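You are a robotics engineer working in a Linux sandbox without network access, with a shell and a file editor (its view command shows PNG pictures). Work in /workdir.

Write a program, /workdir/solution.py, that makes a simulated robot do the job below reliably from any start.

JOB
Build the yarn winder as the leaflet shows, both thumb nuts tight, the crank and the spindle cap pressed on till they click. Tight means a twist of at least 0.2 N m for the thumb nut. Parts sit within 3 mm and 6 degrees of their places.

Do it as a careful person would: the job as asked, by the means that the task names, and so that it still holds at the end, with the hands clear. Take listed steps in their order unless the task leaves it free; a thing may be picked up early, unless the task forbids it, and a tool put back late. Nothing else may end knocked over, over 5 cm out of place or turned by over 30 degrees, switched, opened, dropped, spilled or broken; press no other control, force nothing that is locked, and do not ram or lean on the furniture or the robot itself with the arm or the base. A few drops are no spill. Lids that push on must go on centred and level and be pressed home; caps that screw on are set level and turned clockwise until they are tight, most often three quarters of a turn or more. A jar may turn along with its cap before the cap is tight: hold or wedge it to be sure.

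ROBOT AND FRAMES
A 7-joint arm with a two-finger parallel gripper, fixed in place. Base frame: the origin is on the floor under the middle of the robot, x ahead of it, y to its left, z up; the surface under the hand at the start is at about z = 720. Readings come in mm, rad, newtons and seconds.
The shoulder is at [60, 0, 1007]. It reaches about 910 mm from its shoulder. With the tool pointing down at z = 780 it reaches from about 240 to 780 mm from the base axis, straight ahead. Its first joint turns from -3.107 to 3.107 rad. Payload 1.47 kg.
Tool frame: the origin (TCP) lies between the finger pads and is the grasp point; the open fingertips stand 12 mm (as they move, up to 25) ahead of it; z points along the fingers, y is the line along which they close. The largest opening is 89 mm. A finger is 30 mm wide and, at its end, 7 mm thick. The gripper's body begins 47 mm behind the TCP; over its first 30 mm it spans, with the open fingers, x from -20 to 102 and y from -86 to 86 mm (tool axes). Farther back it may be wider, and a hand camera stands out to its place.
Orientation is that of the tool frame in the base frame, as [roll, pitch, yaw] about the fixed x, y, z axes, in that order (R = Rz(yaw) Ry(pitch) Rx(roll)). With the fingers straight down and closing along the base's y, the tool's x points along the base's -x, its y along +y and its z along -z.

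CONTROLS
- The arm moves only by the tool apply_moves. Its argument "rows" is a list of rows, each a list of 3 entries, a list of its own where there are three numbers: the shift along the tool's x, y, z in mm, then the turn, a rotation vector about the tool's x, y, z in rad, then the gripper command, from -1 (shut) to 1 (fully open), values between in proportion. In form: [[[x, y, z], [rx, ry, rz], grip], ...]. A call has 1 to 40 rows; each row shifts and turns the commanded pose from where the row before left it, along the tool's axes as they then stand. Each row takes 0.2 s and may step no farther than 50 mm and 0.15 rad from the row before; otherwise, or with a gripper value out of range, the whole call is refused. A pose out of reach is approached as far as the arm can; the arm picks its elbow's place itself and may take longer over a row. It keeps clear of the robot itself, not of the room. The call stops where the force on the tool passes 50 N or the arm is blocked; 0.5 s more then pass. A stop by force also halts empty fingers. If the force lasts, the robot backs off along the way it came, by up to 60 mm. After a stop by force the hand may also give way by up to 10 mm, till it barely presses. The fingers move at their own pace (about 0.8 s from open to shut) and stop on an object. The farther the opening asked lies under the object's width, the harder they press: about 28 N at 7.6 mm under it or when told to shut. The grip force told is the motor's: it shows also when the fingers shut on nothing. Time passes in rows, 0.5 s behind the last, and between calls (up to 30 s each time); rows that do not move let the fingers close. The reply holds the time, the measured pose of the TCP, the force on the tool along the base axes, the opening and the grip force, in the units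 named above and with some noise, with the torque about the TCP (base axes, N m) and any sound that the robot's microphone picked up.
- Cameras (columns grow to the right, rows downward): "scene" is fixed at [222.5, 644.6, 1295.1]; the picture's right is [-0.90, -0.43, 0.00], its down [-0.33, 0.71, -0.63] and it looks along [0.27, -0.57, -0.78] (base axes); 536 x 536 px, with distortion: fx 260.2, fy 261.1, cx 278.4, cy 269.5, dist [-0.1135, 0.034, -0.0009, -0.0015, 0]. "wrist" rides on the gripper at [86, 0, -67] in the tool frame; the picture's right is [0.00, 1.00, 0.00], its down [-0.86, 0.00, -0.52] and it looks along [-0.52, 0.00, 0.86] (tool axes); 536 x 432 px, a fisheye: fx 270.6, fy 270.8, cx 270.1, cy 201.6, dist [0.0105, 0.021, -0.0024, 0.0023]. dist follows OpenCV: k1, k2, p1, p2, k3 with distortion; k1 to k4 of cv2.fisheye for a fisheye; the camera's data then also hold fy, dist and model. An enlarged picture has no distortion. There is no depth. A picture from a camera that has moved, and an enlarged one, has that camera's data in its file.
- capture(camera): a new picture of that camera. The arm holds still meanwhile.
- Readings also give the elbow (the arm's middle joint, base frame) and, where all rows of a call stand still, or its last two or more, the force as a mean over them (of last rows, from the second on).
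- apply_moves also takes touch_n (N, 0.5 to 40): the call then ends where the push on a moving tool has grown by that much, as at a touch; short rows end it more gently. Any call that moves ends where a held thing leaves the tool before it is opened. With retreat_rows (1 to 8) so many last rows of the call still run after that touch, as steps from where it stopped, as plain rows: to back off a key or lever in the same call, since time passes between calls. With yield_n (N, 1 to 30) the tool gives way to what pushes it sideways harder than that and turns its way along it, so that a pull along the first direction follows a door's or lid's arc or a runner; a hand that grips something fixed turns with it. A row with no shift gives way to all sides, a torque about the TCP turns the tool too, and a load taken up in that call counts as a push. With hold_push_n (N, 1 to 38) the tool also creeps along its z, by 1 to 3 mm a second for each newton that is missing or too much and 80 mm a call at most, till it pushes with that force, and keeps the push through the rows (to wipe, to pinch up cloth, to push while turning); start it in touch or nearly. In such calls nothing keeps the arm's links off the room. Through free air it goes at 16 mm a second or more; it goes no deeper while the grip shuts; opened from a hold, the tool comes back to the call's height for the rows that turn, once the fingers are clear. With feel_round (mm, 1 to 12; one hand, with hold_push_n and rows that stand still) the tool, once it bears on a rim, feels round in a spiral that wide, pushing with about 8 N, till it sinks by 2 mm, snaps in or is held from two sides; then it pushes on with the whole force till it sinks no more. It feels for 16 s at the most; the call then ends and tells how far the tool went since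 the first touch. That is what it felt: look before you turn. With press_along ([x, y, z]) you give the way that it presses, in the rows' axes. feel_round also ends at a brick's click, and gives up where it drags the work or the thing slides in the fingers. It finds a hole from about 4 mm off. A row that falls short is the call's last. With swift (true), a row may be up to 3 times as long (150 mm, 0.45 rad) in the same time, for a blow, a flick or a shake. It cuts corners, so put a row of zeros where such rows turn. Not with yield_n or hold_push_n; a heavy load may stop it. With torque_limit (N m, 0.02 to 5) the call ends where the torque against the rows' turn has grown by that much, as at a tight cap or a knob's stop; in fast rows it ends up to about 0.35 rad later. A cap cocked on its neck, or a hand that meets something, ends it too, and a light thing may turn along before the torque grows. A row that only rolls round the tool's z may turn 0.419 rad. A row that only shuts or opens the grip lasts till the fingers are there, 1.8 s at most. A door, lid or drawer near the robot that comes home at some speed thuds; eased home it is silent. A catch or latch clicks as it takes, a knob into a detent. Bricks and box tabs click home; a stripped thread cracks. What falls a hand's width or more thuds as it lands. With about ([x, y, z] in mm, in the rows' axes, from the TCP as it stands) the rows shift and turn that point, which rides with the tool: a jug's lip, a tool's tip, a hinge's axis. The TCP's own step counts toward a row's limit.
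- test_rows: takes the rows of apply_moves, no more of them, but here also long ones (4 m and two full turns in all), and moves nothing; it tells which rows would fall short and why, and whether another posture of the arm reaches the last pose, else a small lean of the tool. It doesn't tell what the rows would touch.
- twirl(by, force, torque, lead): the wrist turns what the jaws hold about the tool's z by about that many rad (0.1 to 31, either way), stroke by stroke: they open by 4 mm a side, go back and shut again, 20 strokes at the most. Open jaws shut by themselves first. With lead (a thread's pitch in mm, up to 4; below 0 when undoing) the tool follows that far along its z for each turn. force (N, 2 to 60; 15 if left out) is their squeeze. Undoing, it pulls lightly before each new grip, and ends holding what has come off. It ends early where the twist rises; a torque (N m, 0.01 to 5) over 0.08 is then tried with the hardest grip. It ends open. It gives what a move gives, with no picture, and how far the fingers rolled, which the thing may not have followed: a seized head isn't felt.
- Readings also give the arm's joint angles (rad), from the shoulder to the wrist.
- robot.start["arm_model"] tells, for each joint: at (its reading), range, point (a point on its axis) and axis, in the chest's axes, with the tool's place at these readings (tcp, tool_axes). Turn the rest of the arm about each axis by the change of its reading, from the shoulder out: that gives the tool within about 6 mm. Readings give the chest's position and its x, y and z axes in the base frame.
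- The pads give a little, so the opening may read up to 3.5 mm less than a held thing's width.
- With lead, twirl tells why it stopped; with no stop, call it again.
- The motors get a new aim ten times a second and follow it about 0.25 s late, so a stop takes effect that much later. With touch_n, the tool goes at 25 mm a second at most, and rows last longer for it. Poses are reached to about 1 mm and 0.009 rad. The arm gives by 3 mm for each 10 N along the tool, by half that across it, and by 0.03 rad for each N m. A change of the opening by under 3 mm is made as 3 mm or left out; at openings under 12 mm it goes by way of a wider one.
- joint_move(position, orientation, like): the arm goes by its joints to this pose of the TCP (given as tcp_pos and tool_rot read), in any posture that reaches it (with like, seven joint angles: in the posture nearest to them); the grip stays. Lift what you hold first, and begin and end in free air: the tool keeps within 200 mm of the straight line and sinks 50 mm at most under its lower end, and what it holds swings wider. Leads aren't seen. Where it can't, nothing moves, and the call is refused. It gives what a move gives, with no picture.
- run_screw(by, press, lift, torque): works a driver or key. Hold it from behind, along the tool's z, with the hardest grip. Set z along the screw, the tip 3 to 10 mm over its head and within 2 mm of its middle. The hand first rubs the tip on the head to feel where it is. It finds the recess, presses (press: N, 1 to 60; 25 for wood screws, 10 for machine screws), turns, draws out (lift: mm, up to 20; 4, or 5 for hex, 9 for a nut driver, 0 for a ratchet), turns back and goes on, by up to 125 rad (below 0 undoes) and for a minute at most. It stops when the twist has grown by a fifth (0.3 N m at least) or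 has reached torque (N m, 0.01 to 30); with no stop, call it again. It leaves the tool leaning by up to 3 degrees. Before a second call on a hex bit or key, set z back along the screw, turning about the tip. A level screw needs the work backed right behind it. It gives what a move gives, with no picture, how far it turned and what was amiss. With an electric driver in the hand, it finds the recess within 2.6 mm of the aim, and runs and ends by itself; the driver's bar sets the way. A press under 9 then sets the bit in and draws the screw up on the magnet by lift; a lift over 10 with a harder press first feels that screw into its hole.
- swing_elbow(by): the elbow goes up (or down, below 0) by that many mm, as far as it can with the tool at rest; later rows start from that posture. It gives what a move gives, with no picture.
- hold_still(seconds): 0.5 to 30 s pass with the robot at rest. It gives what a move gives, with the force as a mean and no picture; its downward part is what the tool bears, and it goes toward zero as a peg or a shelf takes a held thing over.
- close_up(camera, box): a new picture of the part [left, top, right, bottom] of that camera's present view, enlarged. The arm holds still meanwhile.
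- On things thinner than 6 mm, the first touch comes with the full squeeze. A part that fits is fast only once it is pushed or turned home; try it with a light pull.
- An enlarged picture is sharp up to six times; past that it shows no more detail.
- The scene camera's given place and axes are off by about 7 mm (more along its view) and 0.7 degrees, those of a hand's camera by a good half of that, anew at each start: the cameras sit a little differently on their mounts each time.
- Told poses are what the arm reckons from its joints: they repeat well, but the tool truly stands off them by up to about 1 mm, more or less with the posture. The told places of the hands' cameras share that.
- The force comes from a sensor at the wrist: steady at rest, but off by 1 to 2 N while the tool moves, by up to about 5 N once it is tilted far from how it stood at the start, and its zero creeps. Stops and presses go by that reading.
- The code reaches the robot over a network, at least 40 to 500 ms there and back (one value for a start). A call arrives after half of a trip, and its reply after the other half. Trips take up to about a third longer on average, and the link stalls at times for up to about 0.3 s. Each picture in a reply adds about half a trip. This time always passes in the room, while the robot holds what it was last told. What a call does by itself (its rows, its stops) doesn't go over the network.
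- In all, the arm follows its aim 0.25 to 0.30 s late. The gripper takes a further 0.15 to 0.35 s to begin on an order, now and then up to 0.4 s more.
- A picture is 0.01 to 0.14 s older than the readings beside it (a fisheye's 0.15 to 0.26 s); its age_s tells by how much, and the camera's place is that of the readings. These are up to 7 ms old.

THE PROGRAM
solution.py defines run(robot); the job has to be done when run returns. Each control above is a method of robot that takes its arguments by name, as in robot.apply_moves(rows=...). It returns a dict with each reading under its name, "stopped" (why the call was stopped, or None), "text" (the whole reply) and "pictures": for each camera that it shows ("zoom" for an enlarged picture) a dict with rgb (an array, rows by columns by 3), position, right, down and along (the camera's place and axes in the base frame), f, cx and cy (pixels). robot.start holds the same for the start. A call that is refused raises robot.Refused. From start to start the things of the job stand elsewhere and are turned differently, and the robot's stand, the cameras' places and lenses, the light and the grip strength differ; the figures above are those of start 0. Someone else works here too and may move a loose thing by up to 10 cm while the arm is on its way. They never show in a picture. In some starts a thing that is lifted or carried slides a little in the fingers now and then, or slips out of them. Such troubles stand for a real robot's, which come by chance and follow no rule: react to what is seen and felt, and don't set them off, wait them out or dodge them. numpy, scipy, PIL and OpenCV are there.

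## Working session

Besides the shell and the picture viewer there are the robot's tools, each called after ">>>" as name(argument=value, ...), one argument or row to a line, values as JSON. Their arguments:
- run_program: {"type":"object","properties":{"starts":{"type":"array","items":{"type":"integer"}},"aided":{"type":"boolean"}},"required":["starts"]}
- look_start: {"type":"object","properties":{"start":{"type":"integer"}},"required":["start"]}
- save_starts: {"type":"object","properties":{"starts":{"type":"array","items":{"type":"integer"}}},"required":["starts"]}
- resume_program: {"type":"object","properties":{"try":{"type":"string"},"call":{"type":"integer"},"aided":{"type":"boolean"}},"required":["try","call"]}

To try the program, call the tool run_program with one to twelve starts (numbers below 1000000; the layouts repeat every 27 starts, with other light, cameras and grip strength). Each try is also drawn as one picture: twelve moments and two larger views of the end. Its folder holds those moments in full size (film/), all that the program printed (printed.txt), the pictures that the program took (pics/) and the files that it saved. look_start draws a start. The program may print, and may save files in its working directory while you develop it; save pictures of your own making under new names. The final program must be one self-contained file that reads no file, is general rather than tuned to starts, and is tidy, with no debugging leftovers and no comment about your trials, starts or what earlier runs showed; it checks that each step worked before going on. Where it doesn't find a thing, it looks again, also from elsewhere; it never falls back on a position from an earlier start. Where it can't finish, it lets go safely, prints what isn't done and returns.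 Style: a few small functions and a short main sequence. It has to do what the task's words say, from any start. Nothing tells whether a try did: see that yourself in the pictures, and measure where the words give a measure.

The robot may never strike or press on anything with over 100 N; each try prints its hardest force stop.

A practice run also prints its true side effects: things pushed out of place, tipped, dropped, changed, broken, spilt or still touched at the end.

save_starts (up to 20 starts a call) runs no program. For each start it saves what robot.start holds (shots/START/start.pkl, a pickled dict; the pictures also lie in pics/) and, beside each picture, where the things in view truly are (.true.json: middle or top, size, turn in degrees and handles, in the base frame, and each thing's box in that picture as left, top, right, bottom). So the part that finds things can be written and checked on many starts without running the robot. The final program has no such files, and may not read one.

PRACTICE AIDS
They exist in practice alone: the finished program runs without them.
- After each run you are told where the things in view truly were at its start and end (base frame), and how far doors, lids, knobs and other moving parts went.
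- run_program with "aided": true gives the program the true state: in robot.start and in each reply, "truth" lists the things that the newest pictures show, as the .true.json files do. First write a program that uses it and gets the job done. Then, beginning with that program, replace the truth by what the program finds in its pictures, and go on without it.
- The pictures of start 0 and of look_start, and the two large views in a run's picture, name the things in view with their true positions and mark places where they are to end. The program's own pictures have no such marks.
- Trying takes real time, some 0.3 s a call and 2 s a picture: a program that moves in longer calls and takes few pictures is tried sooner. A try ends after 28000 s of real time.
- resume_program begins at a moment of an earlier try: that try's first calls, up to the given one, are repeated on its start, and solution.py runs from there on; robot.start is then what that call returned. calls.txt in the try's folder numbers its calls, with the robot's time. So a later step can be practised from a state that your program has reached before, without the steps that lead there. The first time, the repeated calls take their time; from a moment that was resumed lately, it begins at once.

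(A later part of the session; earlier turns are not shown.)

```bash
cd /workdir && cat src/g_plan.py src/e_arm.py src/b_parts.py z_dev.py; cat tmp/ed.py
```

```text
# ---------------------------------------------------------------- choosing a grasp

# Where a thing may meet the pads: across them, and back from their tips.
ASIDES, DEPTHS = (0, -7, 7, -12, 12), (18, 15, 13, 11.5, 10.5, 9.5, 8.5, 7, 5.5, 4.2, 3.2)


@dataclass
class Plan:
    cost: float
    width: float
    opening: float          # of the fingers as they come down
    pick: np.ndarray        # the tool's pose as it takes the part
    place: np.ndarray       # and as it puts it down
    swing: np.ndarray       # how the part is turned on the table as the fingers close

    def result(self, pose):
        """Where the part comes to be, from this pose."""
        return self.place @ inv(self.pick) @ self.swing @ pose


def opening_for(width):
    return min(width + 15, OPEN)


def workable(pose):
    """Whether the hand leans no farther than it can over a table."""
    return -51 * DEG < lean_of(pose) < 81 * DEG and abs(pose[2, 1]) < 0.45


def awkwardness(pose):
    if not workable(pose) or abs(twist(pose)) > 2.85:
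        return np.inf
    lean, bend = lean_of(pose), wrist_bend(pose)
    reach = max(stretch(pose), stretch(shift(z=50) @ pose))
    if reach > 643 or bend < 0.15:
        return np.inf
    leaning = 4 * lean ** 2 + 2 * abs(lean) + 3 * max(-lean, 0) + 60 * pose[2, 1] ** 2
    return leaning + 0.25 * twist(pose) ** 2 + max(reach - 625, 0) / 10 + 10 * max(0.35 - bend, 0)


def play(aside, depth, lean):
    """How far a thing that meets the pads there can slide down before it is out of them."""
    return min(depth / np.cos(lean), (16 + np.sign(lean) * aside) / max(abs(np.sin(lean)), 0.01))


def grasps(room, part, grips, poses):
    """Yields (cost, width, the tool's pose in the part's frame) for the deepest grasps
    that keep the hand off the part and off the table at each of the part's poses."""
    spaces = [Space(room, [(part.shape, pose)], False) for pose in poses]
    sides = (1,) if part.turns > 1 and all(pose[2, 2] > 0.99 for pose in poses) else (1, -1)
    for rank, (point, line, width) in enumerate(grips):
        ahead = -Z if line[2] == 0 else X
        for side, angle, aside in product(sides, range(0, 360, 10), ASIDES):
            axes = frame(point, np.c_[np.cross(side * line, ahead), side * line, ahead]) @ turn(y=angle * DEG)
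            if not all(workable(pose @ axes) for pose in poses):
                continue
            options = ((depth, axes @ shift(-aside, 0, depth - fingertip(width))) for depth in DEPTHS)
            free = (option for option in options if all(
                space.depth(hand_at(pose @ option[1], opening_for(width), width), 2) < -1.2
                for pose, space in zip(poses, spaces)))
            for depth, grasp in islice(free, 0, 7, 2):
                hold = np.mean([40 / play(aside, depth, lean_of(pose @ axes)) for pose in poses])
                yield min(rank, 2) + hold + aside ** 2 / 80, width, grasp


def easiest(poses, grasp, width, space, openings=()):
    """Of the part's poses, each given as (cost, pose), the one where this grasp is easiest.

    Gives the cost, the tool's pose and the opening; narrower openings than the usual one may be offered.
    """
    best = np.inf, None, None
    costs = [cost + awkwardness(pose @ grasp) + 15 * space.bumps_near(pose @ grasp) for cost, pose in poses]
    for cost, k in sorted(zip(costs, range(len(poses)))):
        for extra, opening in zip((0, 3), (opening_for(width), *openings)):
            if cost + extra < best[0]:
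                total = cost + extra + space.risk(limb_at(poses[k][1] @ grasp, opening, width))
                best = min(best, (total, poses[k][1] @ grasp, opening), key=lambda entry: entry[0])
    return best


def plans(room, part, grips, goals, skew=0.0):
    """Ways to take the part from where it lies to one of the goals, (cost, pose), the best first.

    A turned part that has fallen over is planned for as if it were rolled till its y is level.
    A rod may be taken at a skew, which the closing fingers take out.
    """
    here, space, found = room.things[part][1], Space(room, room.others(part)), []
    over = part.turns > 1 and abs(here[2, 2]) < 0.99
    roll = turn(z=-np.arctan2(here[2, 1], -here[2, 0]) * over)
    starts = [here @ roll @ turn(z=2 * np.pi * k / part.turns) for k in range(part.turns)]
    goals = [(cost, pose @ roll if pose[2, 2] > 0.99 else pose) for cost, pose in goals]
    sides = [starts[0], starts[0] @ turn(z=np.pi)][:1 + (part.turns > 1 and here[2, 2] < 0.99)]
    options = [option for side in sides for option in grasps(room, part, grips, (side, goals[0][1]))]
    for cost, width, grasp in sorted(options, key=lambda option: option[0] + 6 * lean_of(goals[0][1] @ option[2]) ** 2):
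        limit, span = found[-1].cost if len(found) > 5 else 60, width / np.cos(skew) + 32 * abs(np.tan(skew))
        pivot = carry(here, carry(grasp, 18 * Z) * Z)
        swing = shift(*pivot) @ turn(z=skew) @ shift(*-pivot)
        if cost > limit or span > 82 or skew and space.depth(carry(swing @ here, skin(part.shape, 4)), 2) > 2:
            continue
        swung = [(cost, swing @ pose) for pose in starts]
        cost, pick, opening = easiest(swung, grasp, span, space, [min(span + 6, OPEN)])
        putting, place, _ = easiest(goals, grasp, width, space) if cost < limit else (np.inf, None, None)
        if cost + putting < limit:
            found.append(Plan(cost + putting, width, opening, pick, place, swing))
            found = sorted(found, key=lambda plan: plan.cost)[:6]
    return found


# ---------------------------------------------------------------- the arm

UPPER_ARM, FOREARM = 297.7, 351.2
WRIST = (Rod([(-66, 20), (-48, 48), (-25, 63), (0, 68)]),)


class Slipped(Trouble):
    """The part has left the fingers."""


def wrist_for(pose):
    flange = pose[:3, 3] - 246.8 * pose[:3, 2]
    inward = SHOULDER - flange
    return flange + 76 * unit(inward - (inward @ pose[:3, 2]) * pose[:3, 2])


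def stretch(pose):
    """The distance from shoulder to wrist that a pose needs."""
    return norm(wrist_for(pose) - SHOULDER)


def elbow_for(pose):
    """The highest place that the elbow can take at this pose."""
    way, far = unit(wrist_for(pose) - SHOULDER), stretch(pose)
    along = np.clip((UPPER_ARM ** 2 - FOREARM ** 2 + far ** 2) / (2 * far), -UPPER_ARM, UPPER_ARM)
    return SHOULDER + along * way + np.sqrt(UPPER_ARM ** 2 - along ** 2) * unit(Z - way[2] * way)


def wrist_bend(pose):
    """The sine of the hand's downward bend against the forearm; the wrist flips over at zero."""
    wrist = wrist_for(pose)
    across = unit(np.cross(Z, wrist - SHOULDER))
    return pose[:3, 2] @ carry(turn(*across * 102.7 * DEG), unit(wrist - elbow_for(pose)))


def eased(pose, bend):
    """The pose with so much less lean that the wrist keeps this bend."""
    while wrist_bend(pose) < bend and lean_of(pose) > 0:
        pose = pose @ turn(y=-2 * DEG)
    return pose


def forearm_at(pose):
    """Points under the wrist and the forearm, with the elbow up."""
    ball = np.vstack([circle(72 * np.cos(angle), -72 * np.sin(angle), count=16)[0] for angle in (0, 0.6, 1.2)])
    forearm = np.linspace(wrist_for(pose), elbow_for(pose), 16)[:12, None] + ball
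    return np.vstack([wrist_for(pose) + skin(WRIST, 5), forearm.reshape(-1, 3)])


def twist(pose):
    """Roughly the angle of the last joint in the usual posture."""
    return wrap(bearing(pose[:3, 3]) - heading_of(pose))


def between(start, goal, pace=1.0):
    """Poses a row apart from start to goal; the wrist turns the way that its last joint allows."""
    swing = wrap(bearing(goal[:3, 3]) - bearing(start[:3, 3])) - twist(goal) + twist(start)
    if abs(wrap(swing)) < 0.5 and abs(swing) > np.pi and min(abs(twist(start)), abs(twist(goal))) > 2.95:
        swing = wrap(swing)
    rest, way = step_of(inv(start) @ turn(z=-swing) @ goal)[3:], goal[:3, 3] - start[:3, 3]
    count = max(1, int(np.ceil(max(norm(way) / 40, (abs(swing) + norm(rest)) / 0.14) / pace)))
    return [frame(start[:3, 3] + way * k, (turn(z=swing * k) @ start @ turn(*rest * k))[:3, :3])
            for k in np.arange(1, count + 1) / count]


class Arm:
    def __init__(self, robot):
        self.robot, self.opening, self.mount = robot, OPEN, np.eye(4)
        self.part, self.held, self.part_width = None, None, 0.0     # the part in the hand, and its pose there
        self.clicked = False
        self.note(robot.start)
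        self.aim, self.settled, self.landings = self.pose, True, 0
        self.lens = self.wide = View(robot.start["pictures"]["wrist"])
        self.camera = inv(self.pose) @ self.lens.told

    def note(self, reply):
        self.reply, self.width = reply, reply["grip_width"]
        self.clicked |= any(sound in str(reply.get("heard")) for sound in ("snap", "click"))
        self.pose = frame(reply["tcp_pos"], Rotation.from_euler("xyz", reply["tool_rot"]).as_matrix())

    def check_hold(self):
        empty = self.width < max(self.part_width - 6, self.part_width / 2)
        if self.part and (empty or "left the tool" in str(self.reply["stopped"])):
            raise Slipped("it slipped from the fingers")

    def rows(self, poses):
        steps = [step_of(inv(a) @ b) for a, b in zip([self.aim, *poses], poses)]
        return [[step[:3].tolist(), step[3:].tolist(), 2 * self.opening / OPEN - 1] for step in steps]

    def follow(self, poses, **options):
        """Moves through the poses; tells whether the last one was reached with no stop.

        The robot doesn't tell its commanded pose, so aim is drawn toward where free moves land.
        """
        self.settled, start = False, self.aim
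        for k in range(0, len(poses), 40):
            self.note(self.robot.apply_moves(rows=self.rows(poses[k:k + 40]), **options))
            self.aim = poses[k:k + 40][-1]
            miss = step_of(inv(self.aim) @ self.pose)
            if self.reply["stopped"] or "hold_push_n" in options or norm(miss[:3]) > 6 or norm(miss[3:]) > 0.06:
                self.aim_here()
                self.check_hold()
                return False
        self.check_hold()
        if not options and norm(step_of(inv(start) @ self.aim) * (1, 1, 1, 30, 30, 30)) > 15:
            self.landings += 1
            self.aim = self.aim @ nudge(miss * max(1 / (self.landings + 0.5), 0.25))
        return True

    def aim_here(self):
        self.aim, self.landings = self.pose, 0

    def line(self, goal, pace=1.0, **options):
        return self.follow(between(self.aim, goal, pace), **options)

    def settle(self, goal):
        """Rises to the goal's height, goes over to it, and takes out a miss that is more than the usual scatter."""
        level = shift(z=goal[2, 3] - self.aim[2, 3]) @ self.aim
        self.follow([*between(self.aim, level), *between(level, goal)])
        for _ in range(2):
            if norm(step_of(inv(goal) @ self.pose) * (1, 1, 0, 70, 70, 70)) > 0.8:
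                self.aim = self.pose
                self.line(goal)

    def can_follow(self, poses):
        return not self.robot.test_rows(rows=self.rows(poses)).get("would fall short")

    def take_posture(self, goal):
        """Goes by the joints to a pose in free air, with the elbow up."""
        usual = [bearing(goal[:3, 3]), 0, 0, 1.9, 0, 1.2, twist(goal)]
        angles = Rotation.from_matrix(goal[:3, :3]).as_euler("xyz")
        self.note(self.robot.joint_move(position=goal[:3, 3].tolist(), orientation=angles.tolist(),
                                        like=[float(angle) for angle in usual]))
        self.aim, self.settled, self.landings = goal, False, 0

    def tangled(self):
        joints = self.reply["joint angles"]
        return abs(joints[2]) > 1.9 or abs(joints[4]) > 2 or abs(wrap(joints[6] - twist(self.pose))) > 2

    def raise_elbow(self):
        sag = elbow_for(self.pose)[2] - self.reply["elbow"][2]
        if sag > 40:
            self.note(self.robot.swing_elbow(by=float(sag)))
            self.settled = False

    def push(self, force, poses=(), **options):
        """Bears straight down with this force, at rest or through the poses."""
        self.follow(poses or [self.aim] * 10, hold_push_n=force, press_along=(-self.aim[2, :3]).tolist(), **options)

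    def set_fingers(self, opening):
        self.opening = float(np.clip(opening, 0, OPEN))
        self.follow([self.aim])

    def rest(self):
        if not self.settled:
            self.note(self.robot.hold_still(seconds=0.5))
            self.settled = True

    def look(self, target=None, field=None):
        """The wrist camera's view, enlarged to a field round a target if one is given."""
        self.rest()
        cover = [(hand_shape(round(self.width), round(fingertip(self.width))), self.pose)]
        if target is None:
            self.wide = View(self.robot.capture(camera="wrist")["pictures"]["wrist"], self.mount, cover)
            return self.wide
        target = carry(inv(self.pose @ self.camera @ self.mount), target)
        half = np.clip(self.lens.focal[0] * field / norm(target) / 2, 30, 210)
        centre = np.clip(self.lens.pixels(target), half, self.lens.size - half)
        box = [int(value) for value in (*(centre - half), *(centre + half))]
        return View(self.robot.close_up(camera="wrist", box=box)["pictures"]["zoom"], self.mount, cover, self.wide)

    def viewpoint(self, target, distance, heading, lean):
        """The pose of the tool from which its camera looks straight at the target."""
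        camera = tool((0, 0, 0), heading, lean) @ self.camera
        return tool(target - distance * camera[:3, 2] - camera[:3, 3], heading, lean)


# ---------------------------------------------------------------- the kit
# Each part stands on z = 0. The base's x runs toward the guides' rings, its y to the back.

RED_PIN, BLUE_PIN, SPINDLE_PIN, POSTS = -50.0, 16.6, 59.2, (-110.0, 110.0)
RINGS = tuple(Rod([(22, 11.8), (22.2, 11.8)], colour, 158, y) for colour, y in (("purple", 30), ("orange", -30)))
BASE = (
    Box((-135, 180), (-56, 56), (0, 22), "tan"), *RINGS,
    *[Rod([(22, 8), (25, 8), (25, 4), (49, 4)], x=x) for x in (RED_PIN, BLUE_PIN, SPINDLE_PIN)],
    *[Rod([(22, 7), (38, 7), (38, 2.9), (54.5, 2.9)], x=x) for x in POSTS],
    Mark(*[circle(4, 22.8, x, y, 16) for x in (-120, 120) for y in (-42, 42)],
         *[circle(3.7, 22.2, 158, y, 16) for y in (-30, 30)]))
BRIDGE_REST = (*[Box((x - 7, x + 7), (-26, 26), (0, 18)) for x in (-85, 85)], Box((-85, 85), (-5, 5), (0, 6)))
GUIDE_BLOCK = (Box((-55, 55), (-25, 25), (0, 24), "black"),)


@dataclass(eq=False)
class Part:
    name: str
    shape: tuple
    seat: np.ndarray            # its pose on the base
    entry: float                # how far over its seat it meets what takes it
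    grips: tuple                # (point, line of closing, width)
    spare_grips: tuple          # good for moving it about, not for fitting it
    tilts: tuple = ()           # the other ways in which it can rest, in degrees from upright
    tipping: tuple = ()         # tilts from which it falls toward upright
    turns: int = 24             # it fits in so many turns about its axis
    round: bool = True          # no picture tells its turn


def across(*levels):
    """Grips across the axis, each given as (height, width)."""
    return tuple(((0, 0, z), Y, width) for z, width in levels)


def endwise(length):
    return (((0, 0, length / 2), Z, length),)


def gear(name, colour, count, hub, pin, grips, spare_grips, tilt, *bores):
    root = 1.5 * count - 3.75
    shape = (Rod([(0, root), (10, root)], colour), Rod([(10, 9), *hub], colour), Teeth(count),
             Mark(circle(4.25, 0), *bores))
    return Part(name, shape, shift(pin, 0, 25), 24, grips, spare_grips, (tilt,), (30,) * (tilt > 100), count, False)


def nut(name, post):
    shape = (Rod([(0, 8), (6, 8), (6, 13), (13, 13), (14, 12.1)], "brass"), Mark(circle(3.3, 14), circle(3.3, 0)))
    return Part(name, shape, shift(post, 0, 46), 9, across((12, 26)), across((7, 26)) + endwise(14),
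                (50, 90, 180), (70, 80))


def guide(name, colour, height, y):
    points, tangents = circle(7.75, 0, count=24)
    eye = points[:, ::-1] + (0, 0, height - 10.8), tangents[:, ::-1]
    shape = (Rod([(0, 3.5), (16, 3.5)]), Rod([(16, 8), (46, 8), (48, 6)], colour),
             Wire(1.75, stroke((0, 0, 48), (0, 0, height - 20), 24)), Wire(2.2, eye))
    sleeve = [((0, 0, 40), carry(turn(z=angle * DEG), Y), 16) for angle in (0, -20, 20, -40, 40)]
    grips = (((0, 0, height - 6), X, 5), *sleeve, *across((height - 32, 3.5)))
    spare_grips = across((22, 16), (height - 55, 3.5), (height - 10.8, 20))
    return Part(name, shape, shift(158, y, 6), 16, grips, spare_grips, (90,), (), 2, False)


RED = gear("red gear", "red", 28, [(42, 9), (43, 8), (43, 5), (54, 5), (55, 4)], RED_PIN,
           across((36, 18)), across((52, 10)), 131)
BLUE = gear("blue gear", "blue", 16, [(29, 9), (30, 8)], BLUE_PIN,
            across((28, 18)), across((5, 53)), 132, circle(4.25, 30))
SPINDLE = gear("spindle gear", "yellow", 12, [(43.5, 9), (43.5, 5), (143.4, 5), (143.4, 3.5), (153, 3.5)], SPINDLE_PIN,
               across((112, 10), (75, 10), (36, 18)), across((135, 10), (5, 41)), 97)
BRIDGE = Part("gear bridge", (
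    Box((-125, 125), (-17, 17), (0, 8), "grey"),
    Mark(*[circle(9.6, 8, x) for x in (RED_PIN, BLUE_PIN, SPINDLE_PIN)], *[circle(3.3, 8, x, 0, 16) for x in POSTS])),
    shift(0, 0, 38), 140, (((-15, 0, 7), Y, 34),), tuple(((x, 0, 7), Y, 34) for x in (15, -40, 40)),
    turns=1, round=False)
NUTS = nut("left thumb nut", POSTS[0]), nut("right thumb nut", POSTS[1])
CRANK = Part("winder crank", (
    Rod([(0, 12), (14, 12)], "black"), Box((-7, 7), (-57, -10), (0, 8), "black"),
    Rod([(8, 5), (12, 8), (36, 8), (40, 5)], "brown", y=-49), Mark(circle(5.2, 14))),
    shift(RED_PIN, 0, 68), 12, (((0, 0, 13), X, 24),),
    (*endwise(14), *[((0, -49, 28), unit(Y + side * 0.07 * X), 16) for side in (-1, 1)], ((0, -49, 30), X, 16)),
    turns=1, round=False)
PLATTER = Part("cone platter", (
    Rod([(0, 40), (4.8, 40), (4.8, 24), (18.2, 24)], "tan"), Mark(circle(5.3, 18.2), circle(5.3, 0))),
    shift(SPINDLE_PIN, 0, 68.5), 109.5, across((17, 48)), across((2.5, 80)), (180,), (60, 70))
CONE = Part("winding cone", (Rod([(0, 23.5), (81, 13.5), (82, 12.5)], "brown"), Mark(circle(5.3, 82))),
            shift(SPINDLE_PIN, 0, 86.5), 91.5, across((62, 35)), across((40, 40), (15, 46)) + endwise(82), (97,))
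CAP = Part("spindle cap", (Rod([(0, 11), (14, 11)], "black"), Mark(circle(3.7, 0, count=16), circle(1, 18, count=2))),
           shift(SPINDLE_PIN, 0, 168.5), 9.5, across((12, 22)), across((3, 22)) + endwise(18), (90, 180))
GUIDES = guide("tall yarn guide", "purple", 132, 30), guide("short yarn guide", "orange", 87, -30)
STEPS = (RED, BLUE, SPINDLE, BRIDGE, *NUTS, CRANK, PLATTER, CONE, CAP, *GUIDES)
SQUAT, RODS = (RED, BLUE, *NUTS, PLATTER, CAP), (SPINDLE, CONE, *GUIDES)
EXPOSED = (CRANK, GUIDES[0])        # a mishap with a later part may turn these
GUIDE_SOCKETS = dict(zip(GUIDES, (shift(30, 0, 8), shift(-30, 0, 8))))


# ==== development hooks (not part of the final program)
import pickle as _pk, sys as _sys
np.set_printoptions(precision=2, suppress=True, linewidth=200)
_log = open("log.txt", "w") if __name__ != "solution_check" else None
_n = [0]
def L(*a): print(*a, file=_log, flush=True)
def _d(P): return "(%.1f %.1f %.1f h%.1f l%.1f)" % (*P[:3, 3], heading_of(P) / DEG, np.arcsin(np.clip(P[2, 0], -1, 1)) / DEG)
_KNOWN = {'stopped','text','clock','tcp_pos','tool_rot','ft_force','wrist_torque','grip_width','gripper_force','joint angles','elbow','chest position','chest axes','truth','pictures','scene','wrist','arm_model'}
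class _Robot:
    def __init__(s, r): s._r = r; s.start = r.start; s.Refused = r.Refused; s.k = 0
    def __getattr__(s, name):
        def call(**kw):
            rep = getattr(s._r, name)(**kw); s.k += 1
            who = [f.f_code.co_name for f in (_sys._getframe(i) for i in range(1, 6))]
            who = [w for w in who if w not in ("follow", "line", "set_fingers", "push", "call", "<lambda>", "w", "rest")][:2]
            if name == "test_rows": L("  #%d test" % s.k, rep["text"][:200])
            elif "tcp_pos" in rep and (name != "hold_still" or kw["seconds"] > .5):
                P = frame(rep["tcp_pos"], Rotation.from_euler("xyz", rep["tool_rot"]).as_matrix())
                L("  #%d" % s.k, "<".join(who), name[:5], len(kw.get("rows", "")), {k: v for k, v in kw.items() if k not in ("rows", "position", "orientation", "like")} or "", "t%.0f" % rep["clock"], _d(P), "F", rep["ft_force"], "T", rep["wrist_torque"], "w", rep["grip_width"], rep["stopped"] or "",
                  {k: v for k, v in rep.items() if k not in _KNOWN and not k.startswith(("joints", "hardest", "mean force"))} or "", ("q", np.round(rep["joint angles"], 1).tolist(), round(rep["elbow"][2])) if "approach" in who else "")

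            return rep
        return call
_fit = fit_edges
_fits = []
def fit_edges(views, shape, poses, sigma, search, others=()):
    x, sup = _fit(views, shape, poses, sigma, search, others)
    if _sys._getframe(2).f_code.co_name in ("<genexpr>", "<listcomp>") or _sys._getframe(1).f_code.co_name == "fit" and search == 4: return x, sup
    _n[0] += 1; name = next((p.name for p in STEPS if p.shape is shape), "base"); who = _sys._getframe(2).f_code.co_name
    L("  fit%d" % _n[0], who, name, np.array(x) * np.where(np.array(sigma) < .2, 1e3, 1) * (np.array(sigma) > 0), "sup %.2f" % sup, "" if who == "calibrate" else poses(x, views[-1])[0][:3, 3])
    v = views[-1]; pose, cam = poses(x, v); im = v.rgb[:, :, ::-1].copy()
    for u in outline(v, shape, pose, cam, others)[1]: cv2.circle(im, (int(u[0] * 16), int(u[1] * 16)), 14, (0, 255, 0), -1, cv2.LINE_AA, 4)
    cv2.putText(im, "%d %s %s %.2f" % (_n[0], who, name, sup), (4, 24), 0, .8, (255, 255, 255), 2)
    cv2.imwrite("fit%03d.jpg" % _n[0], im)
    return x, sup
def _wrapf(name, show):
    f = globals()[name]
    def w(*a, **k):
        r = f(*a, **k); show(r, *a); return r
    globals()[name] = w
def _cv(v): return dict(rgb=v.rgb, told=v.told, pose=v.pose, focal=v.focal, centre=v.centre, dist=v.dist, fisheye=v.fisheye, tool=v.cover[0][1] if v.cover else None, width=float(v.cover[0][0][-3].low[1] * 2) if v.cover else None)
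_views = []
_look = Arm.look
def _look2(self, *a):
    v = _look(self, *a); c = _cv(v); c["call"] = self.robot.k; c["who"] = _sys._getframe(1).f_code.co_name; del c["rgb"]; _views.append(c); return v
Arm.look = _look2
_wrapf("choose", lambda r, arm, room, part, *a: L("PLAN", part.name, r and ("%.1f" % r.cost, r.width, _d(r.pick), _d(r.place))))
_wrapf("take_stock", lambda r, room, *a: L("STOCK", {getattr(k, "name", k): np.round(v[1][:2, 3]).tolist() for k, v in room.things.items()}))
_wrapf("calibrate", lambda r, arm, *a: L("CAL", step_of(r[0]) * [1, 1, 1, 1, 1, 1 / DEG], step_of(arm.mount) * [1, 1, 1, 1e3, 1e3, 1e3]))
_wrapf("peak_twist", lambda r, *a: L("PEAK %.2f" % r))
_wrapf("nut_stroke", lambda r, *a: L("SWEEP", len(r), _d(r[0]), _d(r[-1])))
_wrapf("height_on_seat", lambda r, room, part: L("AT", part.name, "%.1f" % r, (inv(room.base) @ room.things[part][1])[:3, 3], "tilt %.0f" % (np.arccos(np.clip(room.things[part][1][2, 2], -1, 1)) / DEG)))
_wrapf("lower", lambda r, arm, seat, f: L("GAP", arm.part.name, (inv(seat) @ arm.pose @ arm.held)[:3, 3]))
_wrapf("identify", lambda r, arm, room, part, g: L("IDENT", part.name, g[:3, 3], r[0][:3, 3], "tilt %.0f" % (np.arccos(np.clip(r[0][2, 2], -1, 1)) / DEG), "%.2f" % r[1]))
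_wrapf("slide_plan", lambda r, room, part: L("SLIDE", part.name, r[0] is not None and (_d(r[0]), _d(r[1]))))
_mh = measure_held
def measure_held(arm, room):
    h = arm.held; _mh(arm, room); L("HELD", arm.part.name, step_of(shift(z=-15) @ arm.held @ inv(h) @ shift(z=15)) * [1, 1, 1, 1e3, 1e3, 1e3])
DROPS = {}
_rng = None
_follow = Arm.follow
def _follow2(self, poses, **o):
    global _rng
    if _rng is None: _rng = np.random.default_rng(int(abs(self.robot.start["pictures"]["scene"]["rgb"].astype(int).sum())) + SEED)
    key = self.part and (self.part.name.split()[-1] if "gear" not in self.part.name[-4:] else self.part.name.split()[0])
    if self.part and DROPS.get(key, 0) > 0 and not o:
        up = poses[-1][2, 3] - self.aim[2, 3]
        if _sys._getframe(2).f_code.co_name == "approach" and up > 15 and _rng.random() < .4:
            DROPS[key] -= 1; _follow(self, [shift(z=min(up, _rng.uniform(8, 30))) @ self.aim])
            rows = self.rows([self.aim]); rows[0][2] = float(min(1, 2 * (self.width + 8) / OPEN - 1))
            self.note(self.robot.apply_moves(rows=rows)); L("DROP early", self.part.name)
            return _follow(self, [self.aim])
        if len(poses) > 4 and _sys._getframe(1).f_code.co_name == "approach":
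            DROPS[key] -= 1
            k = int(_rng.integers(1, min(len(poses) - 1, 14))); rows = self.rows(poses[:k + 2])
            for r in rows[max(k - 2, 0):]: r[2] = float(min(1, 2 * (self.width + 8) / OPEN - 1))
            self.note(self.robot.apply_moves(rows=rows)); self.aim = poses[:k + 2][-1]; L("DROP", self.part.name)
            return _follow(self, [self.aim])
    return _follow(self, poses, **o)
Arm.follow = _follow2
SEED = 0
_fit_on = fit_on
def fit_on(arm, room, part):
    try: return _fit_on(arm, room, part)
    except Trouble as t:
        L("FAILED", part.name)
        if not DROPS or part in STEPS[:4]: raise
        print("FAILED", part.name)
#DROPLINE
_run = run
def run(robot):
    try: _run(_Robot(robot))
    finally: _pk.dump(_views, open("views.pkl", "wb"))
def sub(f, a, b):
    f='/workdir/src/'+f+('' if f.endswith('.py') else '.py'); s = open(f).read(); assert s.count(a) == 1, (f, s.count(a), a); open(f, 'w').write(s.replace(a, b))
def swap(f, name, new):
    """replace a top-level def/class"""
    import re
    f='/workdir/src/'+f+('' if f.endswith('.py') else '.py'); s = open(f).read(); m = re.search(r'^(def|class) %s\b.*?(?=^\S|\Z)' % name, s, re.S | re.M); assert m, name
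    tail = m.group(0)[len(m.group(0).rstrip('\n')):]
    open(f, 'w').write(s[:m.start()] + new.strip('\n') + tail + s[m.end():])
```

```bash
cd /workdir && ls runs | tail -20; grep -n -E "still_there|PLAN winder|AT winder|FAILED" runs/035_start208/log.txt | sed -n '1,200p' | grep -A3 -E "winder" | cut -c1-220 | head -80
```

```text
030_start105
030_start106
030_start107
030_start108
034_start101
034_start103
034_start107
034_start108
034_start204
034_start220
034_start229
034_start230
034_start243
034_start249
035_start101
035_start205
035_start206
035_start207
035_start208
035_start209
690:AT winder crank inf [-145.6   -70.73   12.19] tilt 92
691:PLAN winder crank None
693:PLAN winder crank ('28.3', 16, '(304.1 503.5 751.7 h102.8 l-42.0)', '(276.8 421.0 752.8 h154.0 l50.0)')
696:  fit88 still_there winder crank [ 0.83 -1.3  24.34 -0.   -0.    1.87] sup 0.55 [360.14 480.39 732.02]
700:  fit89 still_there winder crank [ 1.04 -2.9  35.83  0.    0.   47.29] sup 0.43 [361.83 478.75 732.06]
706:AT winder crank inf [-145.82  -70.87   12.19] tilt 92
707:PLAN winder crank None
709:PLAN winder crank ('28.3', 16, '(303.9 503.5 751.7 h102.8 l-42.0)', '(276.8 421.0 752.8 h154.0 l50.0)')
712:  fit91 still_there winder crank [ 0.96 -1.04 15.81  0.    0.    6.32] sup 0.52 [360.08 480.82 732.02]
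716:  fit92 still_there winder crank [ 0.92 -2.46 20.64  0.   -0.   30.96] sup 0.45 [361.43 479.18 732.04]
722:AT winder crank inf [-145.7   -70.62   12.19] tilt 92
723:PLAN winder crank None
725:PLAN winder crank ('28.3', 16, '(304.1 503.5 751.7 h102.9 l-42.0)', '(276.8 421.0 752.8 h154.0 l50.0)')
728:  fit94 still_there winder crank [ 0.86 -1.39  9.55  0.    0.    2.65] sup 0.57 [360.19 480.47 732.01]
732:  fit95 still_there winder crank [ 0.88 -2.58 40.08 -0.    0.   39.44] sup 0.42 [361.61 478.94 732.05]
738:AT winder crank inf [-145.73  -70.5    12.19] tilt 92
739:PLAN winder crank None
741:PLAN winder crank ('28.3', 16, '(304.2 503.7 751.7 h102.9 l-42.0)', '(276.8 421.0 752.8 h154.0 l50.0)')
744:  fit97 still_there winder crank [ 0.66 -1.23  4.18  0.    0.    8.26] sup 0.56 [360.14 480.87 732.  ]
748:  fit98 still_there winder crank [ 0.93 -2.45 23.25  0.   -0.   29.99] sup 0.44 [361.48 479.22 732.03]
752:FAILED winder crank
760:  fit100 still_there cone platter [  0.54   0.07 -13.69  -0.     0.     0.  ] sup 0.75 [537.47 214.72 719.96]
764:  fit101 still_there cone platter [ -0.32  -0.07 -17.97   0.     0.    -0.  ] sup 0.72 [537.15 214.66 719.94]
786:  fit104 still_there cone platter [ 0.54  0.13 -4.42  0.    0.    0.  ] sup 0.82 [537.89 214.57 719.2 ]
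--
1198:AT winder crank inf [-145.57  -70.94   12.19] tilt 92
1199:PLAN winder crank None
1201:PLAN winder crank ('28.3', 16, '(304.2 503.7 751.7 h102.4 l-42.0)', '(496.5 178.7 752.8 h109.0 l50.0)')
1204:  fit184 still_there winder crank [ 0.95 -0.96 12.14  0.    0.   13.44] sup 0.55 [360.3  480.86 732.01]
1208:  fit185 still_there winder crank [ 0.65 -2.42 21.94  0.    0.   30.39] sup 0.44 [361.37 479.25 732.03]
1214:AT winder crank inf [-145.79  -70.72   12.19] tilt 92
1215:PLAN winder crank None
1217:PLAN winder crank ('28.2', 16, '(304.0 503.6 751.7 h102.9 l-42.0)', '(496.5 178.7 752.8 h109.0 l50.0)')
1220:  fit187 still_there winder crank [ 0.82 -0.95 12.87  0.    0.    5.6 ] sup 0.56 [360.05 480.97 732.01]
1224:  fit188 still_there winder crank [ 0.91 -2.99 28.9   0.   -0.   32.86] sup 0.46 [361.42 478.86 732.04]
1230:AT winder crank inf [-146.03  -70.51   12.19] tilt 92
1231:PLAN winder crank None
1232:PLAN winder crank None
1234:PLAN winder crank ('25.8', 14, '(352.3 488.3 748.8 h12.9 l-5.8)', '(535.1 206.4 748.8 h29.9 l-5.8)')
1237:  fit190 still_there winder crank [-0.01 -0.53 -1.12  0.    0.   -4.08] sup 0.73 [359.07 481.46 732.  ]
1241:  fit191 still_there winder crank [-0.77  0.18  6.04  0.    0.   -1.7 ] sup 0.63 [358.28 481.59 732.  ]
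1261:AT winder crank inf [ 182.6  -136.74   12.19] tilt 92
1262:PLAN winder crank None
1264:PLAN winder crank ('26.2', 16, '(482.2 212.4 747.2 h-60.1 l62.0)', '(519.0 176.8 758.9 h-26.0 l-30.0)')
1267:  fit195 still_there winder crank [ 0.97 -0.37  4.12 -0.    0.    0.35] sup 0.62 [545.28 202.28 732.  ]
1271:  fit196 still_there winder crank [-0.29  0.17 -8.09  0.    0.    0.61] sup 0.63 [544.99 202.47 732.  ]
1288:AT winder crank inf [ 151.12 -131.52    0.19] tilt 0
1290:PLAN winder crank ('3.6', 24, '(525.8 228.6 746.4 h60.3 l-0.0)', '(476.9 463.9 814.2 h44.9 l0.0)')
1293:  fit200 still_there winder crank [ -0.2    0.18 -13.35   0.    -0.    -1.76] sup 0.66 [525.62 228.78 719.99]
1297:  fit201 still_there winder crank [  0.26  -0.18 -24.53   0.    -0.     6.42] sup 0.48 [525.76 228.68 719.96]
1320:AT winder crank 2.0 [-49.91   0.49  70.04] tilt 6
1332:AT winder crank 0.0 [-49.64   0.22  68.02] tilt 0
```

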